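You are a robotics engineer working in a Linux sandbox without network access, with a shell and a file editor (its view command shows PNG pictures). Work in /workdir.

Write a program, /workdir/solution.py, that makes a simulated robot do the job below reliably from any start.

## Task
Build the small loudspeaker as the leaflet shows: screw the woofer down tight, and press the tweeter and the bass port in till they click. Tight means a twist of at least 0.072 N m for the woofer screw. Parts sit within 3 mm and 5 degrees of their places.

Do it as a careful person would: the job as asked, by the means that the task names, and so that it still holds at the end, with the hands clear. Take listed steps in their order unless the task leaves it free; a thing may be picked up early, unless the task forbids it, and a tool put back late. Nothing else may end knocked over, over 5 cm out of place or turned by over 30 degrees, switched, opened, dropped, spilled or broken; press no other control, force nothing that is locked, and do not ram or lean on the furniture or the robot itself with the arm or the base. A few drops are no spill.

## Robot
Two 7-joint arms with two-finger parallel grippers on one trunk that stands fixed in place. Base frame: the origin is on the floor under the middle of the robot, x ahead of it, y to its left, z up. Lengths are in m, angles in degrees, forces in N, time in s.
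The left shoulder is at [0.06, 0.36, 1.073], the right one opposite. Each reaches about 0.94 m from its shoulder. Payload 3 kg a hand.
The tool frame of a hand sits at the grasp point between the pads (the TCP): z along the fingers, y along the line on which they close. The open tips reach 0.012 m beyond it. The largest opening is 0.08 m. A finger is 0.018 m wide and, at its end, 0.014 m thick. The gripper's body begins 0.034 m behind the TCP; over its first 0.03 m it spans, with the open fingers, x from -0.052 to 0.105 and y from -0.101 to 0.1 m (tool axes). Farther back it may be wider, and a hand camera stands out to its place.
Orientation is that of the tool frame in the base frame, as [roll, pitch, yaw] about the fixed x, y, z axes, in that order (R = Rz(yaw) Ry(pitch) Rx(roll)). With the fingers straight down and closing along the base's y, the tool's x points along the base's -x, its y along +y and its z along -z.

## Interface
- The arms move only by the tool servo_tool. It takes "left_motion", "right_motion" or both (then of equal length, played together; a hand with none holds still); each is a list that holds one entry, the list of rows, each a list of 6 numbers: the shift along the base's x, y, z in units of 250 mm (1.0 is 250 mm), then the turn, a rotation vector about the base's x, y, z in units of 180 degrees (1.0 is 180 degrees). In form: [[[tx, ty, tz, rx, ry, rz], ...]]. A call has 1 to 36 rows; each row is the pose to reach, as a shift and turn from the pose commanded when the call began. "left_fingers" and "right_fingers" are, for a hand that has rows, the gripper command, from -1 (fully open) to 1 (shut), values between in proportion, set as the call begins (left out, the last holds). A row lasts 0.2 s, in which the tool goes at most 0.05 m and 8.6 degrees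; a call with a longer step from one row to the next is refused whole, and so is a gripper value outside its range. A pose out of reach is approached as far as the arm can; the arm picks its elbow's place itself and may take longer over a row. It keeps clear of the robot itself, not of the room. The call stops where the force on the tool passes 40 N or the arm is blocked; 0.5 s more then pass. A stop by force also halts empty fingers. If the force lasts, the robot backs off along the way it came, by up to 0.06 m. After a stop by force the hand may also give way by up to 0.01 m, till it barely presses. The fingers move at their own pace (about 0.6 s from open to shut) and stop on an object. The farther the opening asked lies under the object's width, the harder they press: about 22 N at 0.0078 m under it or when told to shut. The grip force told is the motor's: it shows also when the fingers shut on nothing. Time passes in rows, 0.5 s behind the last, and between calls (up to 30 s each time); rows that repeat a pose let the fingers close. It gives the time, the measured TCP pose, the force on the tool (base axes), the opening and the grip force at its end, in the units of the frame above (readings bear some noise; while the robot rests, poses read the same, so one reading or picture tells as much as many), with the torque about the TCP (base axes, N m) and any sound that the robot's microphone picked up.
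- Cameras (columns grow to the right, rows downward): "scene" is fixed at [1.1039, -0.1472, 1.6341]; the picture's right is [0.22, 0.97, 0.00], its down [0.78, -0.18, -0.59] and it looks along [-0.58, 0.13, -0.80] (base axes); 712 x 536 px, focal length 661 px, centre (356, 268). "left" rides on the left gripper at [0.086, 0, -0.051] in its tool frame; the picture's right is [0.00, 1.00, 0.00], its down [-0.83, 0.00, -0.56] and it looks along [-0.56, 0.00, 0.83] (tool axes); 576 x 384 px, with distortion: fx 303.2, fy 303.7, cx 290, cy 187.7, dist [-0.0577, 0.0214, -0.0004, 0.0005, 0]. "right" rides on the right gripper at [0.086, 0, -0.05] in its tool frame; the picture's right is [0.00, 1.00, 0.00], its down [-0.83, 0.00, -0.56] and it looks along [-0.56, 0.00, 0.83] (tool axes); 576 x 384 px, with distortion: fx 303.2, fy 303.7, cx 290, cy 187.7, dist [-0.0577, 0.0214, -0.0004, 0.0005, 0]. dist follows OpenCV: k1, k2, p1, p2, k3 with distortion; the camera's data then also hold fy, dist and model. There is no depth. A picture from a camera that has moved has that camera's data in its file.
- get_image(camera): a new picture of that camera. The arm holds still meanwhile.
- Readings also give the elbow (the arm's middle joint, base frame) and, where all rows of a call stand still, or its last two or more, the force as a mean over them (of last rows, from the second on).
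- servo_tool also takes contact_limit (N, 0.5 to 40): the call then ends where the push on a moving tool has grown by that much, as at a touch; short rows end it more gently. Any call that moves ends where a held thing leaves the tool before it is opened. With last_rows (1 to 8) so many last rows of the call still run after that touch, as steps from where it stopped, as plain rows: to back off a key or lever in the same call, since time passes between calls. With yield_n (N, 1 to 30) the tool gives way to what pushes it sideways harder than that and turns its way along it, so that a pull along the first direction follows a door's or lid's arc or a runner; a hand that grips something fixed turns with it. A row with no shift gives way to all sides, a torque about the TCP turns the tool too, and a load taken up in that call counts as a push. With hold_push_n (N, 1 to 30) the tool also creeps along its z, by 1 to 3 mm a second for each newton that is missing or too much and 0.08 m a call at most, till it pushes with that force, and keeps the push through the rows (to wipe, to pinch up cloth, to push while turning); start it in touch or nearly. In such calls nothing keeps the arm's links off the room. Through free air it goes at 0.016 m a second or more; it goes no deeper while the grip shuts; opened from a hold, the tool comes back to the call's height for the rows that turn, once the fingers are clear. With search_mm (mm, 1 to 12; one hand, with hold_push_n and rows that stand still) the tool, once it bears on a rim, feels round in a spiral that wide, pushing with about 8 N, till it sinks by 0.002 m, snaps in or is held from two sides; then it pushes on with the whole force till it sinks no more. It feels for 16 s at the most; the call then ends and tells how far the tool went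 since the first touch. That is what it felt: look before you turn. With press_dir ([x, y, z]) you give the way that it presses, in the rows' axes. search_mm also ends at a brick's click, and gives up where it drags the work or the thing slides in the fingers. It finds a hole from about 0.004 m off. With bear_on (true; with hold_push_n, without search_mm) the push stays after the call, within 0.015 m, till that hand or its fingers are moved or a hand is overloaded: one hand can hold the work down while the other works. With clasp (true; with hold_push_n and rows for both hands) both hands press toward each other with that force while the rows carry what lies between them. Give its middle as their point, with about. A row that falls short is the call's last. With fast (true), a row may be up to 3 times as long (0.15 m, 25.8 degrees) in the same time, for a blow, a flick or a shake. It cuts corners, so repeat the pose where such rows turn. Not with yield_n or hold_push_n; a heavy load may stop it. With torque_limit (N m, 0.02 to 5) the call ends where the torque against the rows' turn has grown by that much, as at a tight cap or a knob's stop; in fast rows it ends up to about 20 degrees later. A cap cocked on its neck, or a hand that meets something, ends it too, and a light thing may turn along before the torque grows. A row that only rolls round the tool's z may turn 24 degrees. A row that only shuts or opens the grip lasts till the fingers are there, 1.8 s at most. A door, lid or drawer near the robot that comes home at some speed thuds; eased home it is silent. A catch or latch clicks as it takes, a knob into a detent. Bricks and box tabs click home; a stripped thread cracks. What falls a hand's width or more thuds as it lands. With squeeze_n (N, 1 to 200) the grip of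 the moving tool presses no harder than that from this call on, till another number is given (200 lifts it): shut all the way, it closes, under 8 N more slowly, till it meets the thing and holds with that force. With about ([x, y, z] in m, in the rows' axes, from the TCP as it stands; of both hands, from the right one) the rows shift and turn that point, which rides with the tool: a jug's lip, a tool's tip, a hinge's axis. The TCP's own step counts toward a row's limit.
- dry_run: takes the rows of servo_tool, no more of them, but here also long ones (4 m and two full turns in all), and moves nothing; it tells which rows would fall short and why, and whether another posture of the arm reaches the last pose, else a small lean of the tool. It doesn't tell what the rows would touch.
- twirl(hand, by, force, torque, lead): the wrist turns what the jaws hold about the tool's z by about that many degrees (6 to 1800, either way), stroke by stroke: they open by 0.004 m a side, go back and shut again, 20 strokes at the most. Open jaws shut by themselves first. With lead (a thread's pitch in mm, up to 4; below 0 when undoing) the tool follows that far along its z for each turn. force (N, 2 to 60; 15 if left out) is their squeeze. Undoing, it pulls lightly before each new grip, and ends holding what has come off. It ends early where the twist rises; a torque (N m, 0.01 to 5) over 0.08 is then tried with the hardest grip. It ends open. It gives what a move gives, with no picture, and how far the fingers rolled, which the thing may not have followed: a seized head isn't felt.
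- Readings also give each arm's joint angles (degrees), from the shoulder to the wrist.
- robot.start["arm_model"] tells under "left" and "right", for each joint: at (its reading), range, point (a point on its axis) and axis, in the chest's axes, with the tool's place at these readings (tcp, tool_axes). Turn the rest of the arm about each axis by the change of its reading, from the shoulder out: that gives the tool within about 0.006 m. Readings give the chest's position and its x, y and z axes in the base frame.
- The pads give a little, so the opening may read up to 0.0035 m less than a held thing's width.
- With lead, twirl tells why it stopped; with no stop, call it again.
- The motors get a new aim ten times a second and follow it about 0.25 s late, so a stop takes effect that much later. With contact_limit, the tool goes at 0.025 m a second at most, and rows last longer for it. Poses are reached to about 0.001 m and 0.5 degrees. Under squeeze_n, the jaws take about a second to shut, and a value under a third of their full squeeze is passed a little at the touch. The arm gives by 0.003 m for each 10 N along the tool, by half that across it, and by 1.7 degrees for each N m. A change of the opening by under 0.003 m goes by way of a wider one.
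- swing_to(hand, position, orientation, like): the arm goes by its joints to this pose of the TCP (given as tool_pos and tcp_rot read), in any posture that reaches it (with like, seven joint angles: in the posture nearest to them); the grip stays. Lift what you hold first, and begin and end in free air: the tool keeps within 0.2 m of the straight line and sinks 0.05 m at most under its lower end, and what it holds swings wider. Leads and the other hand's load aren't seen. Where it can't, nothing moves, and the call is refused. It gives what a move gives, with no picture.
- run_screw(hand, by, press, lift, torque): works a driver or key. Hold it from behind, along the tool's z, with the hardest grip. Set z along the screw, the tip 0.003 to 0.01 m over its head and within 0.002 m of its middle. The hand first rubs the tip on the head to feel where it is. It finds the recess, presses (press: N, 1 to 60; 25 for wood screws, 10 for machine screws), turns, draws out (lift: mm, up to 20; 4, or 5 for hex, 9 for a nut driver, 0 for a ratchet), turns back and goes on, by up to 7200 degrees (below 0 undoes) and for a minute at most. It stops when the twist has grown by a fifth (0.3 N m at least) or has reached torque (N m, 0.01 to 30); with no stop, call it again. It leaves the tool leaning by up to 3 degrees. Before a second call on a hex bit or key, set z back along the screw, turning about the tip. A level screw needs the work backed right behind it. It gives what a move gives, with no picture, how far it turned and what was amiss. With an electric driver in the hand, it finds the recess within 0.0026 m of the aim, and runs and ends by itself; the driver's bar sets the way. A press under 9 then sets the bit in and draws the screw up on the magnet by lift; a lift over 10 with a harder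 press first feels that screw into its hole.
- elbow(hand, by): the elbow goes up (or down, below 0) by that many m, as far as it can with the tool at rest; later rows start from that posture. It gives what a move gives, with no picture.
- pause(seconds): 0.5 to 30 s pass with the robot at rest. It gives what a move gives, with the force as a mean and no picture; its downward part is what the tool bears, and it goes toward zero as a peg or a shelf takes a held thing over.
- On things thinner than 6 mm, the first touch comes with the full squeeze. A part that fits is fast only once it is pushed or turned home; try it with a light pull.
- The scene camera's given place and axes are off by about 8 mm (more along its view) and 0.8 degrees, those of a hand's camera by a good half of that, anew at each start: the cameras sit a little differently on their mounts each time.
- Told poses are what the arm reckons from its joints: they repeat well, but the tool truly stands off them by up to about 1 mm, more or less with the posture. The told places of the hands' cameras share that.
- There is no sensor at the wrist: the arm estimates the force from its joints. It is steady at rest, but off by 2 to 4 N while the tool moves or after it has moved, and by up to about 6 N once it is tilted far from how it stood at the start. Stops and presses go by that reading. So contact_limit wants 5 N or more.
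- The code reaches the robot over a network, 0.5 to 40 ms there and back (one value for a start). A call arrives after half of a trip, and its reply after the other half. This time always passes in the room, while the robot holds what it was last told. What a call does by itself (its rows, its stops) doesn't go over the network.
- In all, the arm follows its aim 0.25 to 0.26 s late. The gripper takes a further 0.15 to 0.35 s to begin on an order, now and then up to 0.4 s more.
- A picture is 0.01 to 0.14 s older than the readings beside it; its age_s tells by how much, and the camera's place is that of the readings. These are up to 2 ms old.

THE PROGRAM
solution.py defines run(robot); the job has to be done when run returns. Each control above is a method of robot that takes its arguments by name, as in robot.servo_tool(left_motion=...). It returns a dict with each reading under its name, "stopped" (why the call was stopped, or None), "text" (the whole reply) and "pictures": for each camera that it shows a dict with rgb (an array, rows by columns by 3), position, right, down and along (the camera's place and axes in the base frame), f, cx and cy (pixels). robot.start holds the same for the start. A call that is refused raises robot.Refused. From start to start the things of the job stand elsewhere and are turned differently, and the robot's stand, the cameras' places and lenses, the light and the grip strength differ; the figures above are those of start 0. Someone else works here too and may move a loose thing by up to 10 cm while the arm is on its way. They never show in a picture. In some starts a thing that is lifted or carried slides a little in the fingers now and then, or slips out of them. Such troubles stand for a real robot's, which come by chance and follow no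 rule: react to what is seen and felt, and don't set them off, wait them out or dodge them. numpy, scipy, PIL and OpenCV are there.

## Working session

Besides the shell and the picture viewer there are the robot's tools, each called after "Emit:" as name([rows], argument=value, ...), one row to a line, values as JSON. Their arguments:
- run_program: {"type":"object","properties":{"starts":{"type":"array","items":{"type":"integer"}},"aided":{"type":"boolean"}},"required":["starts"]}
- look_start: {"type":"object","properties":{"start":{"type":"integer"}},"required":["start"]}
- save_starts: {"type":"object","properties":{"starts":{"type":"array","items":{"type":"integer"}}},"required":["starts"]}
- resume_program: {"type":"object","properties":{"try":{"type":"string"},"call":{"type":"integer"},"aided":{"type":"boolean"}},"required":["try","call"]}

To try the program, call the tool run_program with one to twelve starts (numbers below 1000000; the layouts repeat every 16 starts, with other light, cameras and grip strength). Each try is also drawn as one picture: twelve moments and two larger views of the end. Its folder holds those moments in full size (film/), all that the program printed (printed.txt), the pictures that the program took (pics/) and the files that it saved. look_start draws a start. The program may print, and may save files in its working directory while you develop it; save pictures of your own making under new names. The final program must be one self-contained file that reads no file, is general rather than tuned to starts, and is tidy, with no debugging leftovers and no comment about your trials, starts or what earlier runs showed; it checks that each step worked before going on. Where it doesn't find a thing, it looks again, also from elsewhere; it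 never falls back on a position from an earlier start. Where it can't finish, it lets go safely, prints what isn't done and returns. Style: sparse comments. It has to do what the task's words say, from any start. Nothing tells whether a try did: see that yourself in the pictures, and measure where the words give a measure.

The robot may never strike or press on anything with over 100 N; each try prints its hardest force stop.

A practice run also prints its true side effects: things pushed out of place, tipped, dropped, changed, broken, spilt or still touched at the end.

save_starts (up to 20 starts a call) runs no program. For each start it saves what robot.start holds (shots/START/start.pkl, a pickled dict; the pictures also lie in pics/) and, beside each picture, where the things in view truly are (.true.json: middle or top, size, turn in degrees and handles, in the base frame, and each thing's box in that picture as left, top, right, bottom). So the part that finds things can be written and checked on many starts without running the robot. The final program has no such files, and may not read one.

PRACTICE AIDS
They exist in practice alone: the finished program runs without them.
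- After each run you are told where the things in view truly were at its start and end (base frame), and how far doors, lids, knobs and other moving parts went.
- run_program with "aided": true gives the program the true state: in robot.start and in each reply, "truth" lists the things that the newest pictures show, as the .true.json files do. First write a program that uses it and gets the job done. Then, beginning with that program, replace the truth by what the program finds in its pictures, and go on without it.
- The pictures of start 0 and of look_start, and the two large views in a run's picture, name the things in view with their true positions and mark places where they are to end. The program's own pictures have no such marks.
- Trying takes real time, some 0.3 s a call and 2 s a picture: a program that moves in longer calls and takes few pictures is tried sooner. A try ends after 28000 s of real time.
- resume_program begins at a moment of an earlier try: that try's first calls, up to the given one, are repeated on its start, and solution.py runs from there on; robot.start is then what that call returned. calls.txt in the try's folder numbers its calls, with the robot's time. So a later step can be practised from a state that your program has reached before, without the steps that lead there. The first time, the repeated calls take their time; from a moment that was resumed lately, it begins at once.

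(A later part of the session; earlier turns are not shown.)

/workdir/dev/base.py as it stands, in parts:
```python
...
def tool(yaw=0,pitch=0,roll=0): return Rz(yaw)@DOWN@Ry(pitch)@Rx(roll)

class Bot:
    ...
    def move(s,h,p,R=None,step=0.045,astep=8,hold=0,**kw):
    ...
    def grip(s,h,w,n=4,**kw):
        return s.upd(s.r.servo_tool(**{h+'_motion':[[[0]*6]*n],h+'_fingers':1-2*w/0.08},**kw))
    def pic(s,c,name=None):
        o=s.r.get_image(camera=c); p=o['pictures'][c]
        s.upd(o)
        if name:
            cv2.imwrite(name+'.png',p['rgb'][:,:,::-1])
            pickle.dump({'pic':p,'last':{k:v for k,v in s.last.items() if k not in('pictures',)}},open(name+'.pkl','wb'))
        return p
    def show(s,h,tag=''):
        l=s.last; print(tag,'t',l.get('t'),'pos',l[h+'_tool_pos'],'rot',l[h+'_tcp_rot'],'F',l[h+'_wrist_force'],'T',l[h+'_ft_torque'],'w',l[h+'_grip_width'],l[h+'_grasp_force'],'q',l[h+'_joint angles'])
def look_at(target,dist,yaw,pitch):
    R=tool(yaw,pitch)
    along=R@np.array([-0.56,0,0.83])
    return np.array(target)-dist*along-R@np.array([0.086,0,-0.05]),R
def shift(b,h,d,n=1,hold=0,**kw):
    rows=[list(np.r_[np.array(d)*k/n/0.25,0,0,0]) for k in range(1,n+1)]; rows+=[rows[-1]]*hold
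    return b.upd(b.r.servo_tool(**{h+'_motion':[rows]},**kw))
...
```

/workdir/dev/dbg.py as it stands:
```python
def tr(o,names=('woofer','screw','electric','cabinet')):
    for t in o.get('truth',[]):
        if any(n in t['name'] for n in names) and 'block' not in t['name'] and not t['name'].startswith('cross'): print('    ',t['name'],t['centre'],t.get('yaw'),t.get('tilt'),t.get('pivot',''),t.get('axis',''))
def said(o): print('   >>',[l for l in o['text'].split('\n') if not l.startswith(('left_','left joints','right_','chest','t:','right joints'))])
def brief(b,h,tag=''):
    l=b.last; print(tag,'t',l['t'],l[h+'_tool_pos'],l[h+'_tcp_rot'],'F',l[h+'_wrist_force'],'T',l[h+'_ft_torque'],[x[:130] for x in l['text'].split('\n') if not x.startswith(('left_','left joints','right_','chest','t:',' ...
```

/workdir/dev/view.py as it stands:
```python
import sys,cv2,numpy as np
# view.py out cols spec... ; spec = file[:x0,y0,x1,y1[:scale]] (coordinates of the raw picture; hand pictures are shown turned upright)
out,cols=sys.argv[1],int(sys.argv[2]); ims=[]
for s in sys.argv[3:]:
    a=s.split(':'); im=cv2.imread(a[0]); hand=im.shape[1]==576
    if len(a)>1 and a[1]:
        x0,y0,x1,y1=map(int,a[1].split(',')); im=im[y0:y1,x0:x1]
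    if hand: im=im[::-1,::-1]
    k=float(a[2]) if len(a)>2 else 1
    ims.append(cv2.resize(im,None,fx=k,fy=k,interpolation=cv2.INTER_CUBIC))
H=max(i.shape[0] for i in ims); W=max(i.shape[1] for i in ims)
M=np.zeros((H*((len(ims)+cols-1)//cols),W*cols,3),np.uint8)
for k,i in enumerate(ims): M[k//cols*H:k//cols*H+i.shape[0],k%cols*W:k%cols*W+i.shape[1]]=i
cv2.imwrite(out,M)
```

View /workdir/pics/m.png

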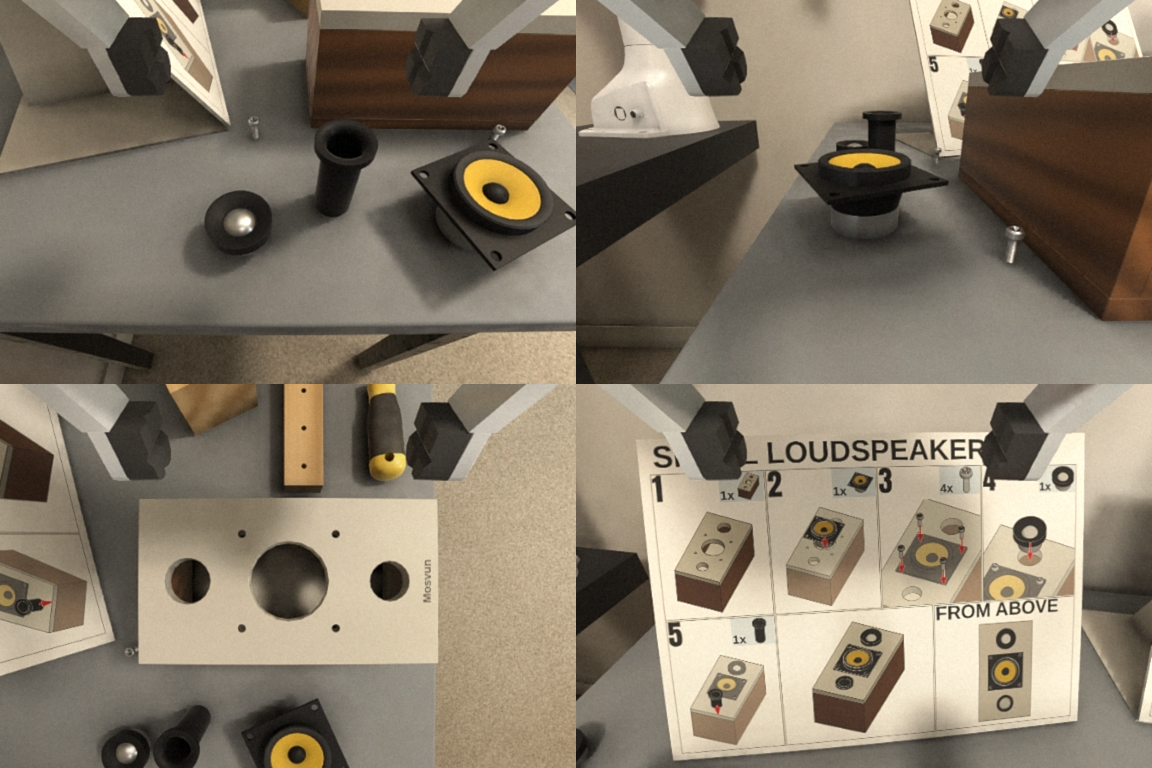

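```bash
cd /workdir; cat > dev/e9.py <<'EOF'
def T(b,n):
    for t in b.last['truth']:
        if t['name']==n: print('     ',n,t['centre'],t.get('yaw'),t.get('tilt'))
def run(robot):
    b=Bot(robot); h='right'
    b.move('left',[0.42,0.30,1.15])
    for n,P,H,z in (('tweeter',[0.52,0.165],[0.555,0.0555],0.757),('bass port',[0.384,-0.053],[0.555,-0.0795],0.800)):
        b.move(h,[*P,0.90],tool(90),right_fingers=-0.6); b.move(h,[*P,z+0.04]); b.pic(h,n[:2]+'_over')
        b.move(h,[*P,z],tool(90),step=0.01); b.move(h,[*P,z],tool(90)); b.grip(h,0,7); b.show(h,'grip'); b.pic(h,n[:2]+'_grip'); T(b,n)
        b.move(h,[*P,z+0.125]); b.move(h,[*H,z+0.125],tool(90)); b.move(h,[*H,z+0.106],tool(90)); b.move(h,[*H,z+0.106],tool(90)); b.pic(h,n[:2]+'_hole'); T(b,n)
        b.move(h,[*H,0.842],tool(90),step=0.004,contact_limit=6); brief(b,h,'down'); T(b,n); b.pic(h,n[:2]+'_down')
        b.grip(h,0.06,5); T(b,n); b.move(h,[*H,0.875],tool(90)); b.grip(h,0.022,5); b.pic(h,n[:2]+'_left'); T(b,n)
        b.move(h,[*H,0.83],tool(90),step=0.004,contact_limit=6); brief(b,h,'touch'); T(b,n)
        for k in range(5):
            shift(b,h,[0,0,-0.002],2); brief(b,h,k); T(b,n)
            if b.last[h+'_wrist_force'][2]>28: break
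        b.move(h,[*H,0.90],tool(90)); b.pic(h,n[:2]+'_end'); T(b,n)
EOF
cat dev/base.py dev/dbg.py dev/e9.py > solution.py
```

```text
(no output)
```

Emit:
run_program(starts=[1], aided=true)

```text
start 1: the program ran to its end; ended at 60 s after 53 calls; force stops 2, the hardest at 40 N; side effects: none; picture: runs/023_start1/film.png
truly, at the start (base frame, m): loudspeaker cabinet middle [0.555, -0.012, 0.78], turned 0.0 degrees; woofer middle [0.42, 0.03, 0.753], turned -175.0 degrees; woofer screw middle [0.341, -0.01, 0.74], turned -177.0 degrees; woofer screw middle [0.631, 0.127, 0.74], turned -6.0 degrees; woofer screw middle [0.843, -0.062, 0.74], turned 62.0 degrees; woofer screw middle [0.719, -0.137, 0.74], turned -67.0 degrees; tweeter middle [0.52, 0.165, 0.742], turned -166.0 degrees; bass port middle [0.384, -0.053, 0.762], turned -177.0 degrees; loudspeaker leaflet middle [0.633, 0.342, 0.863], turned 4.0 degrees; electric cross screwdriver middle [0.722, 0.127, 0.889], turned -9.0 degrees; way bar (green end pushed in: it drives in; red: o middle [0.721, 0.123, 0.838], slid to 0.005 (shut -0.005, open 0.005); electric cross screwdriver shaft middle [0.722, 0.128, 0.785], turned to -0.0 degrees (shut 0.0, open 360.0); yellow screwdriver block middle [0.722, 0.128, 0.765], turned -9.0 degrees; cross screwdriver middle [0.74, -0.1, 0.745], turned 0.0 degrees; woofer screw block middle [0.715, -0.027, 0.742], turned 0.0 degrees; driver valve middle [0.899, -0.092, 0.786], turned -115.0 degrees
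truly, at the end (base frame, m): loudspeaker cabinet middle [0.555, -0.012, 0.78], turned 0.0 degrees; woofer middle [0.42, 0.03, 0.753], turned -175.0 degrees; woofer screw middle [0.341, -0.01, 0.74], turned -177.0 degrees; woofer screw middle [0.631, 0.127, 0.74], turned -6.0 degrees; woofer screw middle [0.843, -0.062, 0.74], turned 62.0 degrees; woofer screw middle [0.719, -0.137, 0.74], turned -67.0 degrees; tweeter middle [0.52, 0.165, 0.742], turned -166.0 degrees; bass port middle [0.555, -0.079, 0.803], turned -178.0 degrees; woofer screw block middle [0.715, -0.027, 0.742], turned 0.0 degrees; cross screwdriver middle [0.74, -0.1, 0.745], turned 0.0 degrees; electric cross screwdriver middle [0.722, 0.127, 0.889], turned -9.0 degrees; way bar (green end pushed in: it drives in; red: o middle [0.721, 0.123, 0.838], slid to 0.005 (shut -0.005, open 0.005); electric cross screwdriver shaft middle [0.722, 0.128, 0.785], turned to -0.0 degrees (shut 0.0, open 360.0); yellow screwdriver block middle [0.722, 0.128, 0.765], turned -9.0 degrees; driver valve middle [0.899, -0.092, 0.786], turned -115.0 degrees; power valve middle [0.899, -0.012, 0.804], turned -130.0 degrees
truly, parts that move: way bar (green end pushed in: it drives in; red: o slides from -5 (shut) to 5 (open) mm: 5 at the start, 5 to 5 on the way, 5 at the end; electric cross screwdriver shaft turns from 0 (shut) to 360 (open) degrees: -0 at the start, -0 to -0 on the way, -0 at the end
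 the hardest at 40 N']
      tweeter [0.52, 0.165, 0.742] -166.0 0
4 t 28.9 [0.5549, 0.0551, 0.8423] [180.0, 0.0, -89.8] F [-8.8, -5.1, 20.8] T [-0.52, -0.07, 0.01] ['stops so far: 1, the hardest at 40 N']
      tweeter [0.52, 0.165, 0.742] -166.0 0
   >> ['stops so far: 1, the hardest at 40 N']
      tweeter [0.52, 0.165, 0.742] -166.0 0
grip t 37.2 pos [0.3841, -0.0533, 0.7994] rot [179.9, 0.5, -90.0] F [-0.8, 1.1, 0.0] T [-0.31, -0.11, 0.15] w 0.035 33.9 q [18.3, 18.4, 21.0, 146.2, -20.8, 17.3, -31.7]
      bass port [0.384, -0.053, 0.763] -177.0 0
      bass port [0.555, -0.079, 0.869] -177.0 0
down t 47.6 [0.5552, -0.0795, 0.8418] [-180.0, 0.2, -89.8] F [-2.8, 1.4, 2.5] T [-0.27, -0.28, 0.12] ['stops so far: 1, the hardest at 40 N']
      bass port [0.555, -0.079, 0.805] -177.0 0
      bass port [0.555, -0.079, 0.804] -177.0 0
      bass port [0.555, -0.079, 0.804] -177.0 0
   >> ['heard: snap', 'stops so far: 2, the hardest at 40 N', "stopped in row 10 (right hand): the force on the tool changed by as much as was asked; the commanded pose now lies on the row's line, as far along as the tool got"]
touch t 53.9 [0.5556, -0.0801, 0.8472] [-179.9, -0.1, -89.9] F [-0.6, -0.2, -1.3] T [-0.17, -0.27, -0.02] ['heard: snap', 'stops so far: 2, the hardest at 40 N', "stopped in row 10 (right hand): the force on the tool changed by as much as was asked; the commanded pose now lies on the row's li"]
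      bass port [0.555, -0.079, 0.803] -177.0 0
0 t 54.9 [0.5557, -0.08, 0.8472] [-179.9, -0.1, -89.8] F [-2.6, -1.3, 3.5] T [-0.18, -0.25, -0.04] ['stops so far: 2, the hardest at 40 N']
      bass port [0.555, -0.079, 0.803] -177.0 0
1 t 55.8 [0.5558, -0.08, 0.8472] [-179.9, -0.1, -89.9] F [-2.5, -3.7, 9.1] T [-0.11, -0.2, -0.03] ['stops so far: 2, the hardest at 40 N']
      bass port [0.555, -0.079, 0.803] -177.0 0
2 t 56.7 [0.556, -0.0801, 0.8472] [-179.9, 0.0, -89.8] F [-3.5, -5.1, 14.3] T [-0.14, -0.18, 0.02] ['stops so far: 2, the hardest at 40 N']
      bass port [0.555, -0.079, 0.803] -177.0 0
3 t 57.7 [0.5561, -0.0801, 0.8472] [-179.9, -0.1, -89.8] F [-4.7, -5.5, 18.6] T [-0.18, -0.13, 0.02] ['stops so far: 2, the hardest at 40 N']
      bass port [0.555, -0.079, 0.803] -178.0 0
4 t 58.6 [0.5562, -0.0799, 0.8474] [-179.9, -0.1, -89.8] F [-5.6, -5.9, 21.9] T [-0.15, 0.04, 0.0] ['stops so far: 2, the hardest at 40 N']
      bass port [0.555, -0.079, 0.803] -178.0 0
   >> ['stops so far: 2, the hardest at 40 N']
      bass port [0.555, -0.079, 0.803] -178.0 0
```

```bash
cd /workdir; cut -c1-420 runs/023_start1/printed.txt
```

```text
   >> ['stops so far: 1, the hardest at 40 N', 'stopped in row 5 (right hand): the force on the tool passed its limit at 40 N (the readings are from after the stop); the commanded pose is now the measured one']
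   >> ['stops so far: 1, the hardest at 40 N']
grip t 10.9 pos [0.5226, 0.1631, 0.7759] rot [-179.5, -2.9, -90.7] F [-2.7, -8.8, 33.8] T [-2.96, -0.14, -0.11] w 0.0 26.4 q [34.9, 52.2, 17.0, 86.1, -21.8, 46.9, -28.0]
      tweeter [0.52, 0.165, 0.742] -166.0 0
   >> ['stops so far: 1, the hardest at 40 N']
      tweeter [0.52, 0.165, 0.742] -166.0 0
down t 16.6 [0.5558, 0.0554, 0.8425] [-180.0, 0.0, -89.9] F [-0.3, 0.4, -0.9] T [-0.26, -0.22, 0.11] ['stops so far: 1, the hardest at 40 N']
      tweeter [0.52, 0.165, 0.742] -166.0 0
      tweeter [0.52, 0.165, 0.742] -166.0 0
      tweeter [0.52, 0.165, 0.742] -166.0 0
   >> ['stops so far: 1, the hardest at 40 N', "stopped in row 11 (right hand): the force on the tool changed by as much as was asked; the commanded pose now lies on the row's line, as far along as the tool got"]
touch t 24.1 [0.5548, 0.055, 0.8423] [180.0, 0.0, -89.8] F [-2.7, 2.1, 1.4] T [-0.58, -0.33, 0.09] ['stops so far: 1, the hardest at 40 N', "stopped in row 11 (right hand): the force on the tool changed by as much as was asked; the commanded pose now lies on the row's li"]
      tweeter [0.52, 0.165, 0.742] -166.0 0
0 t 25.1 [0.5548, 0.0551, 0.8423] [180.0, 0.0, -89.8] F [-3.8, 0.3, 5.6] T [-0.51, -0.22, 0.07] ['stops so far: 1, the hardest at 40 N']
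      tweeter [0.52, 0.165, 0.742] -166.0 0
1 t 26.0 [0.5549, 0.0551, 0.8423] [180.0, 0.0, -89.8] F [-4.7, -1.3, 8.6] T [-0.47, -0.15, 0.06] ['stops so far: 1, the hardest at 40 N']
      tweeter [0.52, 0.165, 0.742] -166.0 0
2 t 27.0 [0.5549, 0.0551, 0.8423] [180.0, 0.0, -89.8] F [-6.2, -3.0, 13.4] T [-0.47, -0.12, 0.08] ['stops so far: 1, the hardest at 40 N']
      tweeter [0.52, 0.165, 0.742] -166.0 0
3 t 27.9 [0.5549, 0.0551, 0.8423] [180.0, 0.0, -89.8] F [-7.9, -3.6, 17.1] T [-0.55, -0.15, 0.01] ['stops so far: 1, the hardest at 40 N']
      tweeter [0.52, 0.165, 0.742] -166.0 0
4 t 28.9 [0.5549, 0.0551, 0.8423] [180.0, 0.0, -89.8] F [-8.8, -5.1, 20.8] T [-0.52, -0.07, 0.01] ['stops so far: 1, the hardest at 40 N']
      tweeter [0.52, 0.165, 0.742] -166.0 0
   >> ['stops so far: 1, the hardest at 40 N']
      tweeter [0.52, 0.165, 0.742] -166.0 0
grip t 37.2 pos [0.3841, -0.0533, 0.7994] rot [179.9, 0.5, -90.0] F [-0.8, 1.1, 0.0] T [-0.31, -0.11, 0.15] w 0.035 33.9 q [18.3, 18.4, 21.0, 146.2, -20.8, 17.3, -31.7]
      bass port [0.384, -0.053, 0.763] -177.0 0
      bass port [0.555, -0.079, 0.869] -177.0 0
down t 47.6 [0.5552, -0.0795, 0.8418] [-180.0, 0.2, -89.8] F [-2.8, 1.4, 2.5] T [-0.27, -0.28, 0.12] ['stops so far: 1, the hardest at 40 N']
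      bass port [0.555, -0.079, 0.805] -177.0 0
      bass port [0.555, -0.079, 0.804] -177.0 0
      bass port [0.555, -0.079, 0.804] -177.0 0
   >> ['heard: snap', 'stops so far: 2, the hardest at 40 N', "stopped in row 10 (right hand): the force on the tool changed by as much as was asked; the commanded pose now lies on the row's line, as far along as the tool got"]
touch t 53.9 [0.5556, -0.0801, 0.8472] [-179.9, -0.1, -89.9] F [-0.6, -0.2, -1.3] T [-0.17, -0.27, -0.02] ['heard: snap', 'stops so far: 2, the hardest at 40 N', "stopped in row 10 (right hand): the force on the tool changed by as much as was asked; the commanded pose now lies on the row's li"]
      bass port [0.555, -0.079, 0.803] -177.0 0
0 t 54.9 [0.5557, -0.08, 0.8472] [-179.9, -0.1, -89.8] F [-2.6, -1.3, 3.5] T [-0.18, -0.25, -0.04] ['stops so far: 2, the hardest at 40 N']
      bass port [0.555, -0.079, 0.803] -177.0 0
1 t 55.8 [0.5558, -0.08, 0.8472] [-179.9, -0.1, -89.9] F [-2.5, -3.7, 9.1] T [-0.11, -0.2, -0.03] ['stops so far: 2, the hardest at 40 N']
      bass port [0.555, -0.079, 0.803] -177.0 0
2 t 56.7 [0.556, -0.0801, 0.8472] [-179.9, 0.0, -89.8] F [-3.5, -5.1, 14.3] T [-0.14, -0.18, 0.02] ['stops so far: 2, the hardest at 40 N']
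      bass port [0.555, -0.079, 0.803] -177.0 0
3 t 57.7 [0.5561, -0.0801, 0.8472] [-179.9, -0.1, -89.8] F [-4.7, -5.5, 18.6] T [-0.18, -0.13, 0.02] ['stops so far: 2, the hardest at 40 N']
      bass port [0.555, -0.079, 0.803] -178.0 0
4 t 58.6 [0.5562, -0.0799, 0.8474] [-179.9, -0.1, -89.8] F [-5.6, -5.9, 21.9] T [-0.15, 0.04, 0.0] ['stops so far: 2, the hardest at 40 N']
      bass port [0.555, -0.079, 0.803] -178.0 0
   >> ['stops so far: 2, the hardest at 40 N']
      bass port [0.555, -0.079, 0.803] -178.0 0
```

```bash
cd /workdir; cat > dev/e9.py <<'EOF'
def T(b,n):
    for t in b.last['truth']:
        if t['name']==n: print('     ',n,t['centre'],t.get('yaw'),t.get('tilt'))
def run(robot):
    b=Bot(robot); h='right'
    b.move('left',[0.42,0.30,1.15])
    for n,P,H,z in (('tweeter',[0.411,0.141],[0.5235,0.0654],0.757),):
        b.move(h,[*P,0.90],tool(0),right_fingers=-0.6); b.move(h,[*P,z+0.04]); b.pic(h,n[:2]+'_over')
        b.move(h,[*P,z],tool(0),step=0.01); b.move(h,[*P,z],tool(0)); b.grip(h,0,7); b.show(h,'grip'); b.pic(h,n[:2]+'_grip'); T(b,n)
        b.move(h,[*P,z+0.125]); b.move(h,[*H,z+0.125],tool(90)); b.move(h,[*H,z+0.106],tool(90)); b.move(h,[*H,z+0.106],tool(90)); b.pic(h,n[:2]+'_hole'); T(b,n)
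        b.move(h,[*H,0.8435],tool(90),step=0.002,contact_limit=6); brief(b,h,'down'); T(b,n); b.pic(h,n[:2]+'_down')
        b.grip(h,0.06,5); T(b,n); b.move(h,[*H,0.875],tool(90)); b.grip(h,0.024,5); b.pic(h,n[:2]+'_left'); T(b,n)
        b.move(h,[*H,0.858],tool(90))
        for k in range(14):
            shift(b,h,[0,0,-0.001],2); brief(b,h,k); T(b,n)
            if b.last[h+'_wrist_force'][2]>20 or 'snap' in b.last['text']: break
        b.move(h,[*H,0.90],tool(90)); b.pic(h,n[:2]+'_end'); T(b,n)
        b.move(h,*look_at([*H,0.835],0.13,0,-25)); b.pic(h,'side')
EOF
cat dev/base.py dev/dbg.py dev/e9.py > solution.py
```

```text
(no output)
```

Emit:
run_program(starts=[3], aided=true)

```text
start 3: the program ran to its end; ended at 41 s after 38 calls; force stops 0; side effects: none; picture: runs/024_start3/film.png
truly, at the start (base frame, m): loudspeaker cabinet middle [0.527, -0.002, 0.78], turned 3.0 degrees; woofer middle [0.538, 0.168, 0.753], turned -91.0 degrees; woofer screw middle [0.365, -0.05, 0.74], turned 75.0 degrees; woofer screw middle [0.61, 0.133, 0.74], turned -167.0 degrees; woofer screw middle [0.607, -0.142, 0.74], turned 38.0 degrees; woofer screw middle [0.628, 0.029, 0.74], turned 100.0 degrees; tweeter middle [0.411, 0.141, 0.742], turned 161.0 degrees; bass port middle [0.389, -0.006, 0.762], turned 173.0 degrees; loudspeaker leaflet middle [0.576, 0.328, 0.863], turned 2.0 degrees; electric cross screwdriver middle [0.717, 0.112, 0.889], turned -17.0 degrees; way bar (green end pushed in: it drives in; red: o middle [0.715, 0.108, 0.838], slid to 0.005 (shut -0.005, open 0.005); electric cross screwdriver shaft middle [0.717, 0.113, 0.785], turned to -0.0 degrees (shut 0.0, open 360.0); yellow screwdriver block middle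 [0.717, 0.113, 0.765], turned -17.0 degrees; cross screwdriver middle [0.74, -0.1, 0.745], turned -11.0 degrees
truly, at the end (base frame, m): loudspeaker cabinet middle [0.527, -0.002, 0.78], turned 3.0 degrees; woofer middle [0.538, 0.168, 0.753], turned -91.0 degrees; woofer screw middle [0.365, -0.05, 0.74], turned 75.0 degrees; woofer screw middle [0.61, 0.133, 0.74], turned -167.0 degrees; woofer screw middle [0.607, -0.142, 0.74], turned 38.0 degrees; woofer screw middle [0.628, 0.029, 0.74], turned 100.0 degrees; tweeter middle [0.427, 0.054, 0.742], turned -146.0 degrees; bass port middle [0.389, -0.006, 0.762], turned 173.0 degrees; electric cross screwdriver middle [0.717, 0.112, 0.889], turned -17.0 degrees; way bar (green end pushed in: it drives in; red: o middle [0.715, 0.108, 0.838], slid to 0.005 (shut -0.005, open 0.005); electric cross screwdriver shaft middle [0.717, 0.113, 0.785], turned to -0.0 degrees (shut 0.0, open 360.0); yellow screwdriver block middle [0.717, 0.113, 0.765], turned -17.0 degrees; woofer screw block middle [0.715, -0.027, 0.742], turned 0.0 degrees; loudspeaker leaflet middle [0.576, 0.328, 0.863], turned 2.0 degrees; cross screwdriver middle [0.74, -0.1, 0.745], turned -11.0 degrees; power valve middle [0.899, 0.068, 0.804], turned -75.0 degrees
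truly, parts that move: way bar (green end pushed in: it drives in; red: o slides from -5 (shut) to 5 (open) mm: 5 at the start, 5 to 5 on the way, 5 at the end; electric cross screwdriver shaft turns from 0 (shut) to 360 (open) degrees: -0 at the start, -0 to -0 on the way, -0 at the end
['stopped in row 3 (right hand): the held thing left the tool; the commanded pose is now the measured one']
      tweeter [0.427, 0.054, 0.742] -146.0 180
down t 18.7 [0.5233, 0.066, 0.8436] [179.9, -0.1, -89.8] F [0.8, 0.6, 1.3] T [-0.17, 0.06, -0.1] []
      tweeter [0.427, 0.054, 0.742] -146.0 180
      tweeter [0.427, 0.054, 0.742] -146.0 180
      tweeter [0.427, 0.054, 0.742] -146.0 180
0 t 25.3 [0.5238, 0.0655, 0.8568] [179.9, -0.1, -90.4] F [0.6, 0.1, 0.7] T [-0.02, 0.12, -0.09] []
      tweeter [0.427, 0.054, 0.742] -146.0 180
1 t 26.2 [0.5238, 0.0652, 0.8557] [179.9, -0.1, -90.3] F [0.8, 0.8, 0.3] T [-0.12, 0.15, -0.11] []
      tweeter [0.427, 0.054, 0.742] -146.0 180
2 t 27.2 [0.5237, 0.0655, 0.8548] [179.9, -0.1, -90.3] F [0.3, 0.2, -0.3] T [-0.06, 0.08, -0.09] []
      tweeter [0.427, 0.054, 0.742] -146.0 180
3 t 28.1 [0.5238, 0.0657, 0.8538] [179.9, -0.1, -90.3] F [0.5, 0.0, -0.4] T [-0.11, 0.14, -0.05] []
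      tweeter [0.427, 0.054, 0.742] -146.0 180
4 t 29.0 [0.5237, 0.0657, 0.8529] [179.9, -0.1, -90.3] F [0.0, -0.4, -0.2] T [0.04, 0.12, -0.05] []
      tweeter [0.427, 0.054, 0.742] -146.0 180
5 t 30.0 [0.5236, 0.0655, 0.8518] [179.9, -0.1, -90.3] F [0.6, -0.6, -0.6] T [-0.05, 0.18, -0.02] []
      tweeter [0.427, 0.054, 0.742] -146.0 180
6 t 30.9 [0.5236, 0.0655, 0.8507] [179.9, -0.1, -90.3] F [-0.2, 0.1, 0.2] T [-0.1, 0.13, -0.01] []
      tweeter [0.427, 0.054, 0.742] -146.0 180
7 t 31.8 [0.524, 0.0655, 0.8498] [179.9, -0.1, -90.3] F [-0.3, 0.2, -0.1] T [-0.08, 0.12, -0.07] []
      tweeter [0.427, 0.054, 0.742] -146.0 180
8 t 32.7 [0.5237, 0.0657, 0.8488] [179.9, -0.1, -90.3] F [0.3, 0.3, -0.3] T [-0.06, 0.19, -0.03] []
      tweeter [0.427, 0.054, 0.742] -146.0 180
9 t 33.7 [0.5237, 0.0658, 0.8476] [179.9, -0.1, -90.3] F [-0.3, 0.5, -0.8] T [-0.15, 0.2, -0.06] []
      tweeter [0.427, 0.054, 0.742] -146.0 180
10 t 34.6 [0.5237, 0.0656, 0.8467] [179.9, -0.1, -90.3] F [0.5, 0.4, -0.7] T [-0.14, 0.2, -0.05] []
      tweeter [0.427, 0.054, 0.742] -146.0 180
11 t 35.5 [0.5238, 0.0659, 0.8457] [179.9, -0.1, -90.3] F [1.2, 0.5, 0.5] T [-0.15, 0.31, -0.01] []
      tweeter [0.427, 0.054, 0.742] -146.0 180
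12 t 36.4 [0.5238, 0.0655, 0.8448] [179.9, -0.1, -90.3] F [1.7, -0.2, 0.4] T [-0.03, 0.31, -0.04] []
      tweeter [0.427, 0.054, 0.742] -146.0 180
13 t 37.4 [0.5237, 0.0659, 0.8438] [179.9, -0.1, -90.4] F [1.6, -0.9, 0.2] T [0.04, 0.28, -0.01] []
      tweeter [0.427, 0.054, 0.742] -146.0 180
      tweeter [0.427, 0.054, 0.742] -146.0 180
```

```bash
cd /workdir; cut -c1-300 runs/024_start3/printed.txt; python dev/view.py pics/m.png 2 runs/024_start3/tw_{over,grip,hole,down,left}.png runs/024_start3/side.png
```

```text
grip t 9.8 pos [0.4105, 0.1409, 0.7565] rot [-180.0, 0.0, 179.9] F [0.5, 0.2, 1.1] T [-0.23, 0.2, 0.15] w 0.0407 41.3 q [39.9, 41.6, 14.5, 110.5, -19.3, 30.2, 67.8]
      tweeter [0.411, 0.141, 0.743] 161.0 0
   >> ['stopped in row 3 (right hand): the held thing left the tool; the commanded pose is now the measured one']
      tweeter [0.427, 0.054, 0.742] -146.0 180
down t 18.7 [0.5233, 0.066, 0.8436] [179.9, -0.1, -89.8] F [0.8, 0.6, 1.3] T [-0.17, 0.06, -0.1] []
      tweeter [0.427, 0.054, 0.742] -146.0 180
      tweeter [0.427, 0.054, 0.742] -146.0 180
      tweeter [0.427, 0.054, 0.742] -146.0 180
0 t 25.3 [0.5238, 0.0655, 0.8568] [179.9, -0.1, -90.4] F [0.6, 0.1, 0.7] T [-0.02, 0.12, -0.09] []
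      tweeter [0.427, 0.054, 0.742] -146.0 180
1 t 26.2 [0.5238, 0.0652, 0.8557] [179.9, -0.1, -90.3] F [0.8, 0.8, 0.3] T [-0.12, 0.15, -0.11] []
      tweeter [0.427, 0.054, 0.742] -146.0 180
2 t 27.2 [0.5237, 0.0655, 0.8548] [179.9, -0.1, -90.3] F [0.3, 0.2, -0.3] T [-0.06, 0.08, -0.09] []
      tweeter [0.427, 0.054, 0.742] -146.0 180
3 t 28.1 [0.5238, 0.0657, 0.8538] [179.9, -0.1, -90.3] F [0.5, 0.0, -0.4] T [-0.11, 0.14, -0.05] []
      tweeter [0.427, 0.054, 0.742] -146.0 180
4 t 29.0 [0.5237, 0.0657, 0.8529] [179.9, -0.1, -90.3] F [0.0, -0.4, -0.2] T [0.04, 0.12, -0.05] []
      tweeter [0.427, 0.054, 0.742] -146.0 180
5 t 30.0 [0.5236, 0.0655, 0.8518] [179.9, -0.1, -90.3] F [0.6, -0.6, -0.6] T [-0.05, 0.18, -0.02] []
      tweeter [0.427, 0.054, 0.742] -146.0 180
6 t 30.9 [0.5236, 0.0655, 0.8507] [179.9, -0.1, -90.3] F [-0.2, 0.1, 0.2] T [-0.1, 0.13, -0.01] []
      tweeter [0.427, 0.054, 0.742] -146.0 180
7 t 31.8 [0.524, 0.0655, 0.8498] [179.9, -0.1, -90.3] F [-0.3, 0.2, -0.1] T [-0.08, 0.12, -0.07] []
      tweeter [0.427, 0.054, 0.742] -146.0 180
8 t 32.7 [0.5237, 0.0657, 0.8488] [179.9, -0.1, -90.3] F [0.3, 0.3, -0.3] T [-0.06, 0.19, -0.03] []
      tweeter [0.427, 0.054, 0.742] -146.0 180
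9 t 33.7 [0.5237, 0.0658, 0.8476] [179.9, -0.1, -90.3] F [-0.3, 0.5, -0.8] T [-0.15, 0.2, -0.06] []
      tweeter [0.427, 0.054, 0.742] -146.0 180
10 t 34.6 [0.5237, 0.0656, 0.8467] [179.9, -0.1, -90.3] F [0.5, 0.4, -0.7] T [-0.14, 0.2, -0.05] []
      tweeter [0.427, 0.054, 0.742] -146.0 180
11 t 35.5 [0.5238, 0.0659, 0.8457] [179.9, -0.1, -90.3] F [1.2, 0.5, 0.5] T [-0.15, 0.31, -0.01] []
      tweeter [0.427, 0.054, 0.742] -146.0 180
12 t 36.4 [0.5238, 0.0655, 0.8448] [179.9, -0.1, -90.3] F [1.7, -0.2, 0.4] T [-0.03, 0.31, -0.04] []
      tweeter [0.427, 0.054, 0.742] -146.0 180
13 t 37.4 [0.5237, 0.0659, 0.8438] [179.9, -0.1, -90.4] F [1.6, -0.9, 0.2] T [0.04, 0.28, -0.01] []
      tweeter [0.427, 0.054, 0.742] -146.0 180
      tweeter [0.427, 0.054, 0.742] -146.0 180
```

View /workdir/pics/m.png

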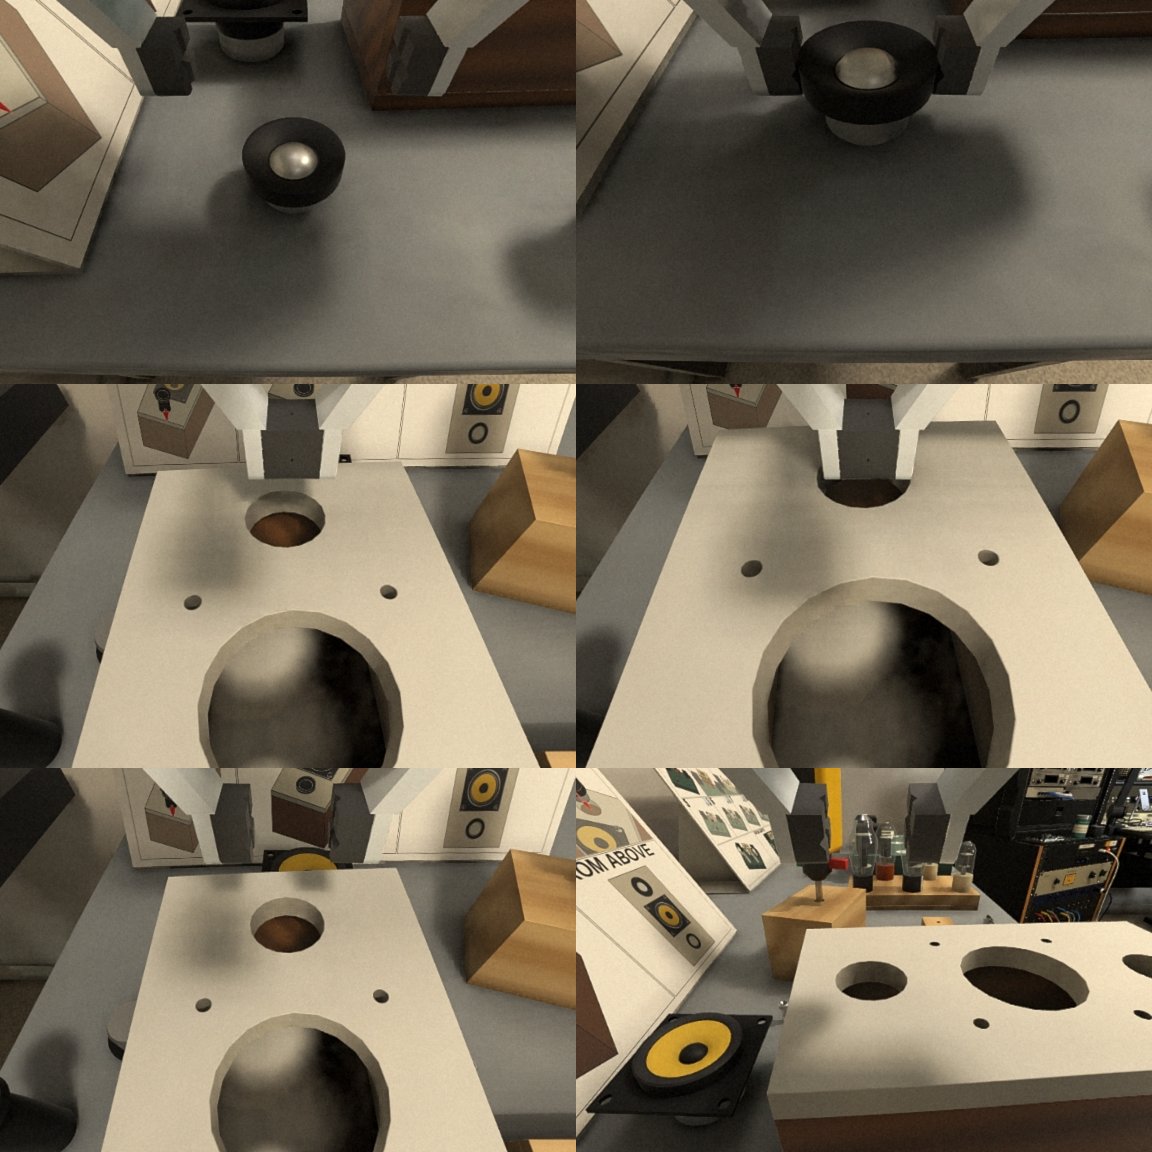

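```bash
cd /workdir; cat > dev/e10.py <<'EOF'
def T(b,S,tag):
    for t in b.last['truth']:
        if t['name']=='woofer screw' and np.hypot(*(np.array(t['centre'][:2])-S))<0.03: print('   ',tag,t['centre'],t.get('yaw'),t.get('tilt'),b.last['right_grip_width'],b.last['right_joint angles'])
def run(robot):
    b=Bot(robot); h='right'
    b.move('left',[0.42,0.30,1.15])
    S=np.array([0.719,-0.137])
    for i,(yaw,pitch,roll) in enumerate([(90,0,0),(90,0,10),(90,0,20),(90,-30,0),(90,-25,-15)]):
        R=tool(yaw,pitch,roll); c=np.r_[S,0.748]; p=c-R[:,2]*0.005
        print(yaw,pitch,roll)
        b.move(h,p+[0,0,0.08],R,right_fingers=0.4); b.move(h,p+[0,0,0.025],R); b.pic(h,f'over{i}'); T(b,S,'over')
        b.move(h,p,R,step=0.005); b.move(h,p,R); b.pic(h,f'at{i}'); b.grip(h,0,7); T(b,S,'grip')
        b.move(h,p+[0,0,0.03],R,step=0.01); b.pic(h,f'up{i}'); T(b,S,'up')
        b.move(h,p+[0,0,0.003],R,step=0.005); b.move(h,p,R); b.grip(h,0.024,6); T(b,S,'free'); b.move(h,p+[0,0,0.05],R,step=0.01)
        t=[t for t in b.last['truth'] if t['name']=='woofer screw' and np.hypot(*(np.array(t['centre'][:2])-S))<0.03]
        if not t or t[0]['tilt']>5: break
        S=np.array(t[0]['centre'][:2])
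EOF
cat dev/base.py dev/dbg.py dev/e10.py > solution.py
```

```text
(no output)
```

Emit:
run_program(starts=[1], aided=true)

```text
start 1: the program ran to its end; ended at 75 s after 66 calls; force stops 0; side effects: none; picture: runs/025_start1/film.png
truly, at the start (base frame, m): loudspeaker cabinet middle [0.555, -0.012, 0.78], turned 0.0 degrees; woofer middle [0.42, 0.03, 0.753], turned -175.0 degrees; woofer screw middle [0.341, -0.01, 0.74], turned -177.0 degrees; woofer screw middle [0.631, 0.127, 0.74], turned -6.0 degrees; woofer screw middle [0.843, -0.062, 0.74], turned 62.0 degrees; woofer screw middle [0.719, -0.137, 0.74], turned -67.0 degrees; tweeter middle [0.52, 0.165, 0.742], turned -166.0 degrees; bass port middle [0.384, -0.053, 0.762], turned -177.0 degrees; loudspeaker leaflet middle [0.633, 0.342, 0.863], turned 4.0 degrees; electric cross screwdriver middle [0.722, 0.127, 0.889], turned -9.0 degrees; way bar (green end pushed in: it drives in; red: o middle [0.721, 0.123, 0.838], slid to 0.005 (shut -0.005, open 0.005); electric cross screwdriver shaft middle [0.722, 0.128, 0.785], turned to -0.0 degrees (shut 0.0, open 360.0); yellow screwdriver block middle [0.722, 0.128, 0.765], turned -9.0 degrees; cross screwdriver middle [0.74, -0.1, 0.745], turned 0.0 degrees; woofer screw block middle [0.715, -0.027, 0.742], turned 0.0 degrees; driver valve middle [0.899, -0.092, 0.786], turned -115.0 degrees
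truly, at the end (base frame, m): loudspeaker cabinet middle [0.555, -0.012, 0.78], turned 0.0 degrees; woofer middle [0.42, 0.03, 0.753], turned -175.0 degrees; woofer screw middle [0.631, 0.127, 0.74], turned -6.0 degrees; woofer screw middle [0.843, -0.062, 0.74], turned 62.0 degrees; woofer screw middle [0.719, -0.137, 0.74], turned -68.0 degrees; tweeter middle [0.52, 0.165, 0.742], turned -166.0 degrees; cross screwdriver middle [0.74, -0.1, 0.745], turned 0.0 degrees; woofer screw block middle [0.715, -0.027, 0.742], turned 0.0 degrees; driver valve middle [0.899, -0.092, 0.786], turned -115.0 degrees; power valve middle [0.899, -0.012, 0.804], turned -130.0 degrees; valve rack middle [0.935, -0.012, 0.743], turned 0.0 degrees; way bar (green end pushed in: it drives in; red: o middle [0.721, 0.123, 0.838], slid to 0.005 (shut -0.005, open 0.005); driver valve middle [0.971, -0.052, 0.786], turned -40.0 degrees; electric cross screwdriver shaft middle [0.722, 0.128, 0.785], turned to -0.0 degrees (shut 0.0, open 360.0); yellow screwdriver block middle [0.722, 0.128, 0.765], turned -9.0 degrees; power valve middle [0.899, 0.068, 0.804], turned -75.0 degrees
truly, parts that move: way bar (green end pushed in: it drives in; red: o slides from -5 (shut) to 5 (open) mm: 5 at the start, 5 to 5 on the way, 5 at the end; electric cross screwdriver shaft turns from 0 (shut) to 360 (open) degrees: -0 at the start, -0 to -0 on the way, -0 at the end
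90 0 0
    over [0.719, -0.137, 0.74] -67.0 0 0.0238 [7.7, 49.8, 12.8, 89.7, -14.8, 42.1, -62.8]
    grip [0.719, -0.138, 0.74] -67.0 1 0.0078 [8.2, 52.7, 12.3, 88.5, -15.3, 40.4, -62.5]
    up [0.719, -0.138, 0.769] -67.0 1 0.0078 [7.6, 49.2, 13.0, 90.0, -14.8, 42.4, -62.8]
    free [0.72, -0.137, 0.74] -67.0 0 0.0238 [8.1, 52.8, 12.3, 88.3, -15.4, 40.4, -62.5]
90 0 10
    over [0.72, -0.137, 0.74] -67.0 0 0.0238 [10.1, 46.9, 9.1, 97.6, -20.5, 27.6, -57.0]
    grip [0.72, -0.137, 0.74] -67.0 1 0.0078 [10.9, 49.9, 8.1, 96.4, -21.1, 25.7, -55.9]
    up [0.72, -0.138, 0.771] -67.0 1 0.0078 [10.0, 46.1, 9.2, 98.0, -20.4, 28.0, -56.6]
    free [0.72, -0.138, 0.74] -67.0 0 0.0238 [10.7, 49.9, 8.3, 96.2, -21.1, 26.1, -56.0]
90 0 20
    over [0.72, -0.138, 0.74] -67.0 0 0.0238 [16.5, 45.3, 0.8, 103.5, -28.3, 13.8, -46.7]
    grip [0.72, -0.138, 0.74] -67.0 1 0.0082 [17.0, 48.7, -0.2, 102.0, -28.8, 11.4, -45.8]
    up [0.721, -0.138, 0.77] -67.0 1 0.0082 [15.9, 44.7, 1.3, 103.9, -28.3, 13.7, -46.9]
    free [0.721, -0.138, 0.74] -67.0 0 0.0241 [16.9, 48.6, -0.1, 101.9, -28.9, 11.6, -45.7]
90 -30 0
    over [0.721, -0.138, 0.74] -67.0 0 0.0241 [-20.2, 58.3, 39.1, 95.4, -4.1, 31.6, -83.8]
    grip [0.721, -0.138, 0.74] -67.0 1 0.0078 [-18.6, 60.9, 37.5, 93.7, -5.0, 30.3, -84.1]
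    up [0.721, -0.138, 0.769] -67.0 1 0.0078 [-20.3, 57.8, 39.2, 95.4, -4.2, 32.3, -83.8]
    free [0.72, -0.138, 0.74] -67.0 0 0.0238 [-19.0, 61.1, 37.8, 93.9, -4.8, 30.3, -84.3]
90 -25 -15
    over [0.72, -0.138, 0.74] -67.0 0 0.0238 [-13.3, 62.8, 35.6, 77.5, -5.8, 58.2, -80.8]
    grip [0.72, -0.138, 0.74] -67.0 0 0.0082 [-12.6, 65.4, 34.8, 76.6, -6.5, 56.3, -82.2]
    up [0.719, -0.137, 0.769] -68.0 1 0.0082 [-13.7, 62.0, 35.9, 78.8, -5.5, 57.4, -81.1]
    free [0.719, -0.137, 0.74] -68.0 0 0.0241 [-12.6, 65.5, 34.9, 76.4, -6.2, 56.5, -82.3]
```

```bash
cd /workdir; python dev/view.py pics/m.png 3 $(for i in 0 1 2 3 4; do for k in over at up; do [ -f runs/025_start1/$k$i.png ] && echo runs/025_start1/$k$i.png:190,200,390,384:1.6; done; done)
```

```text
(no output)
```

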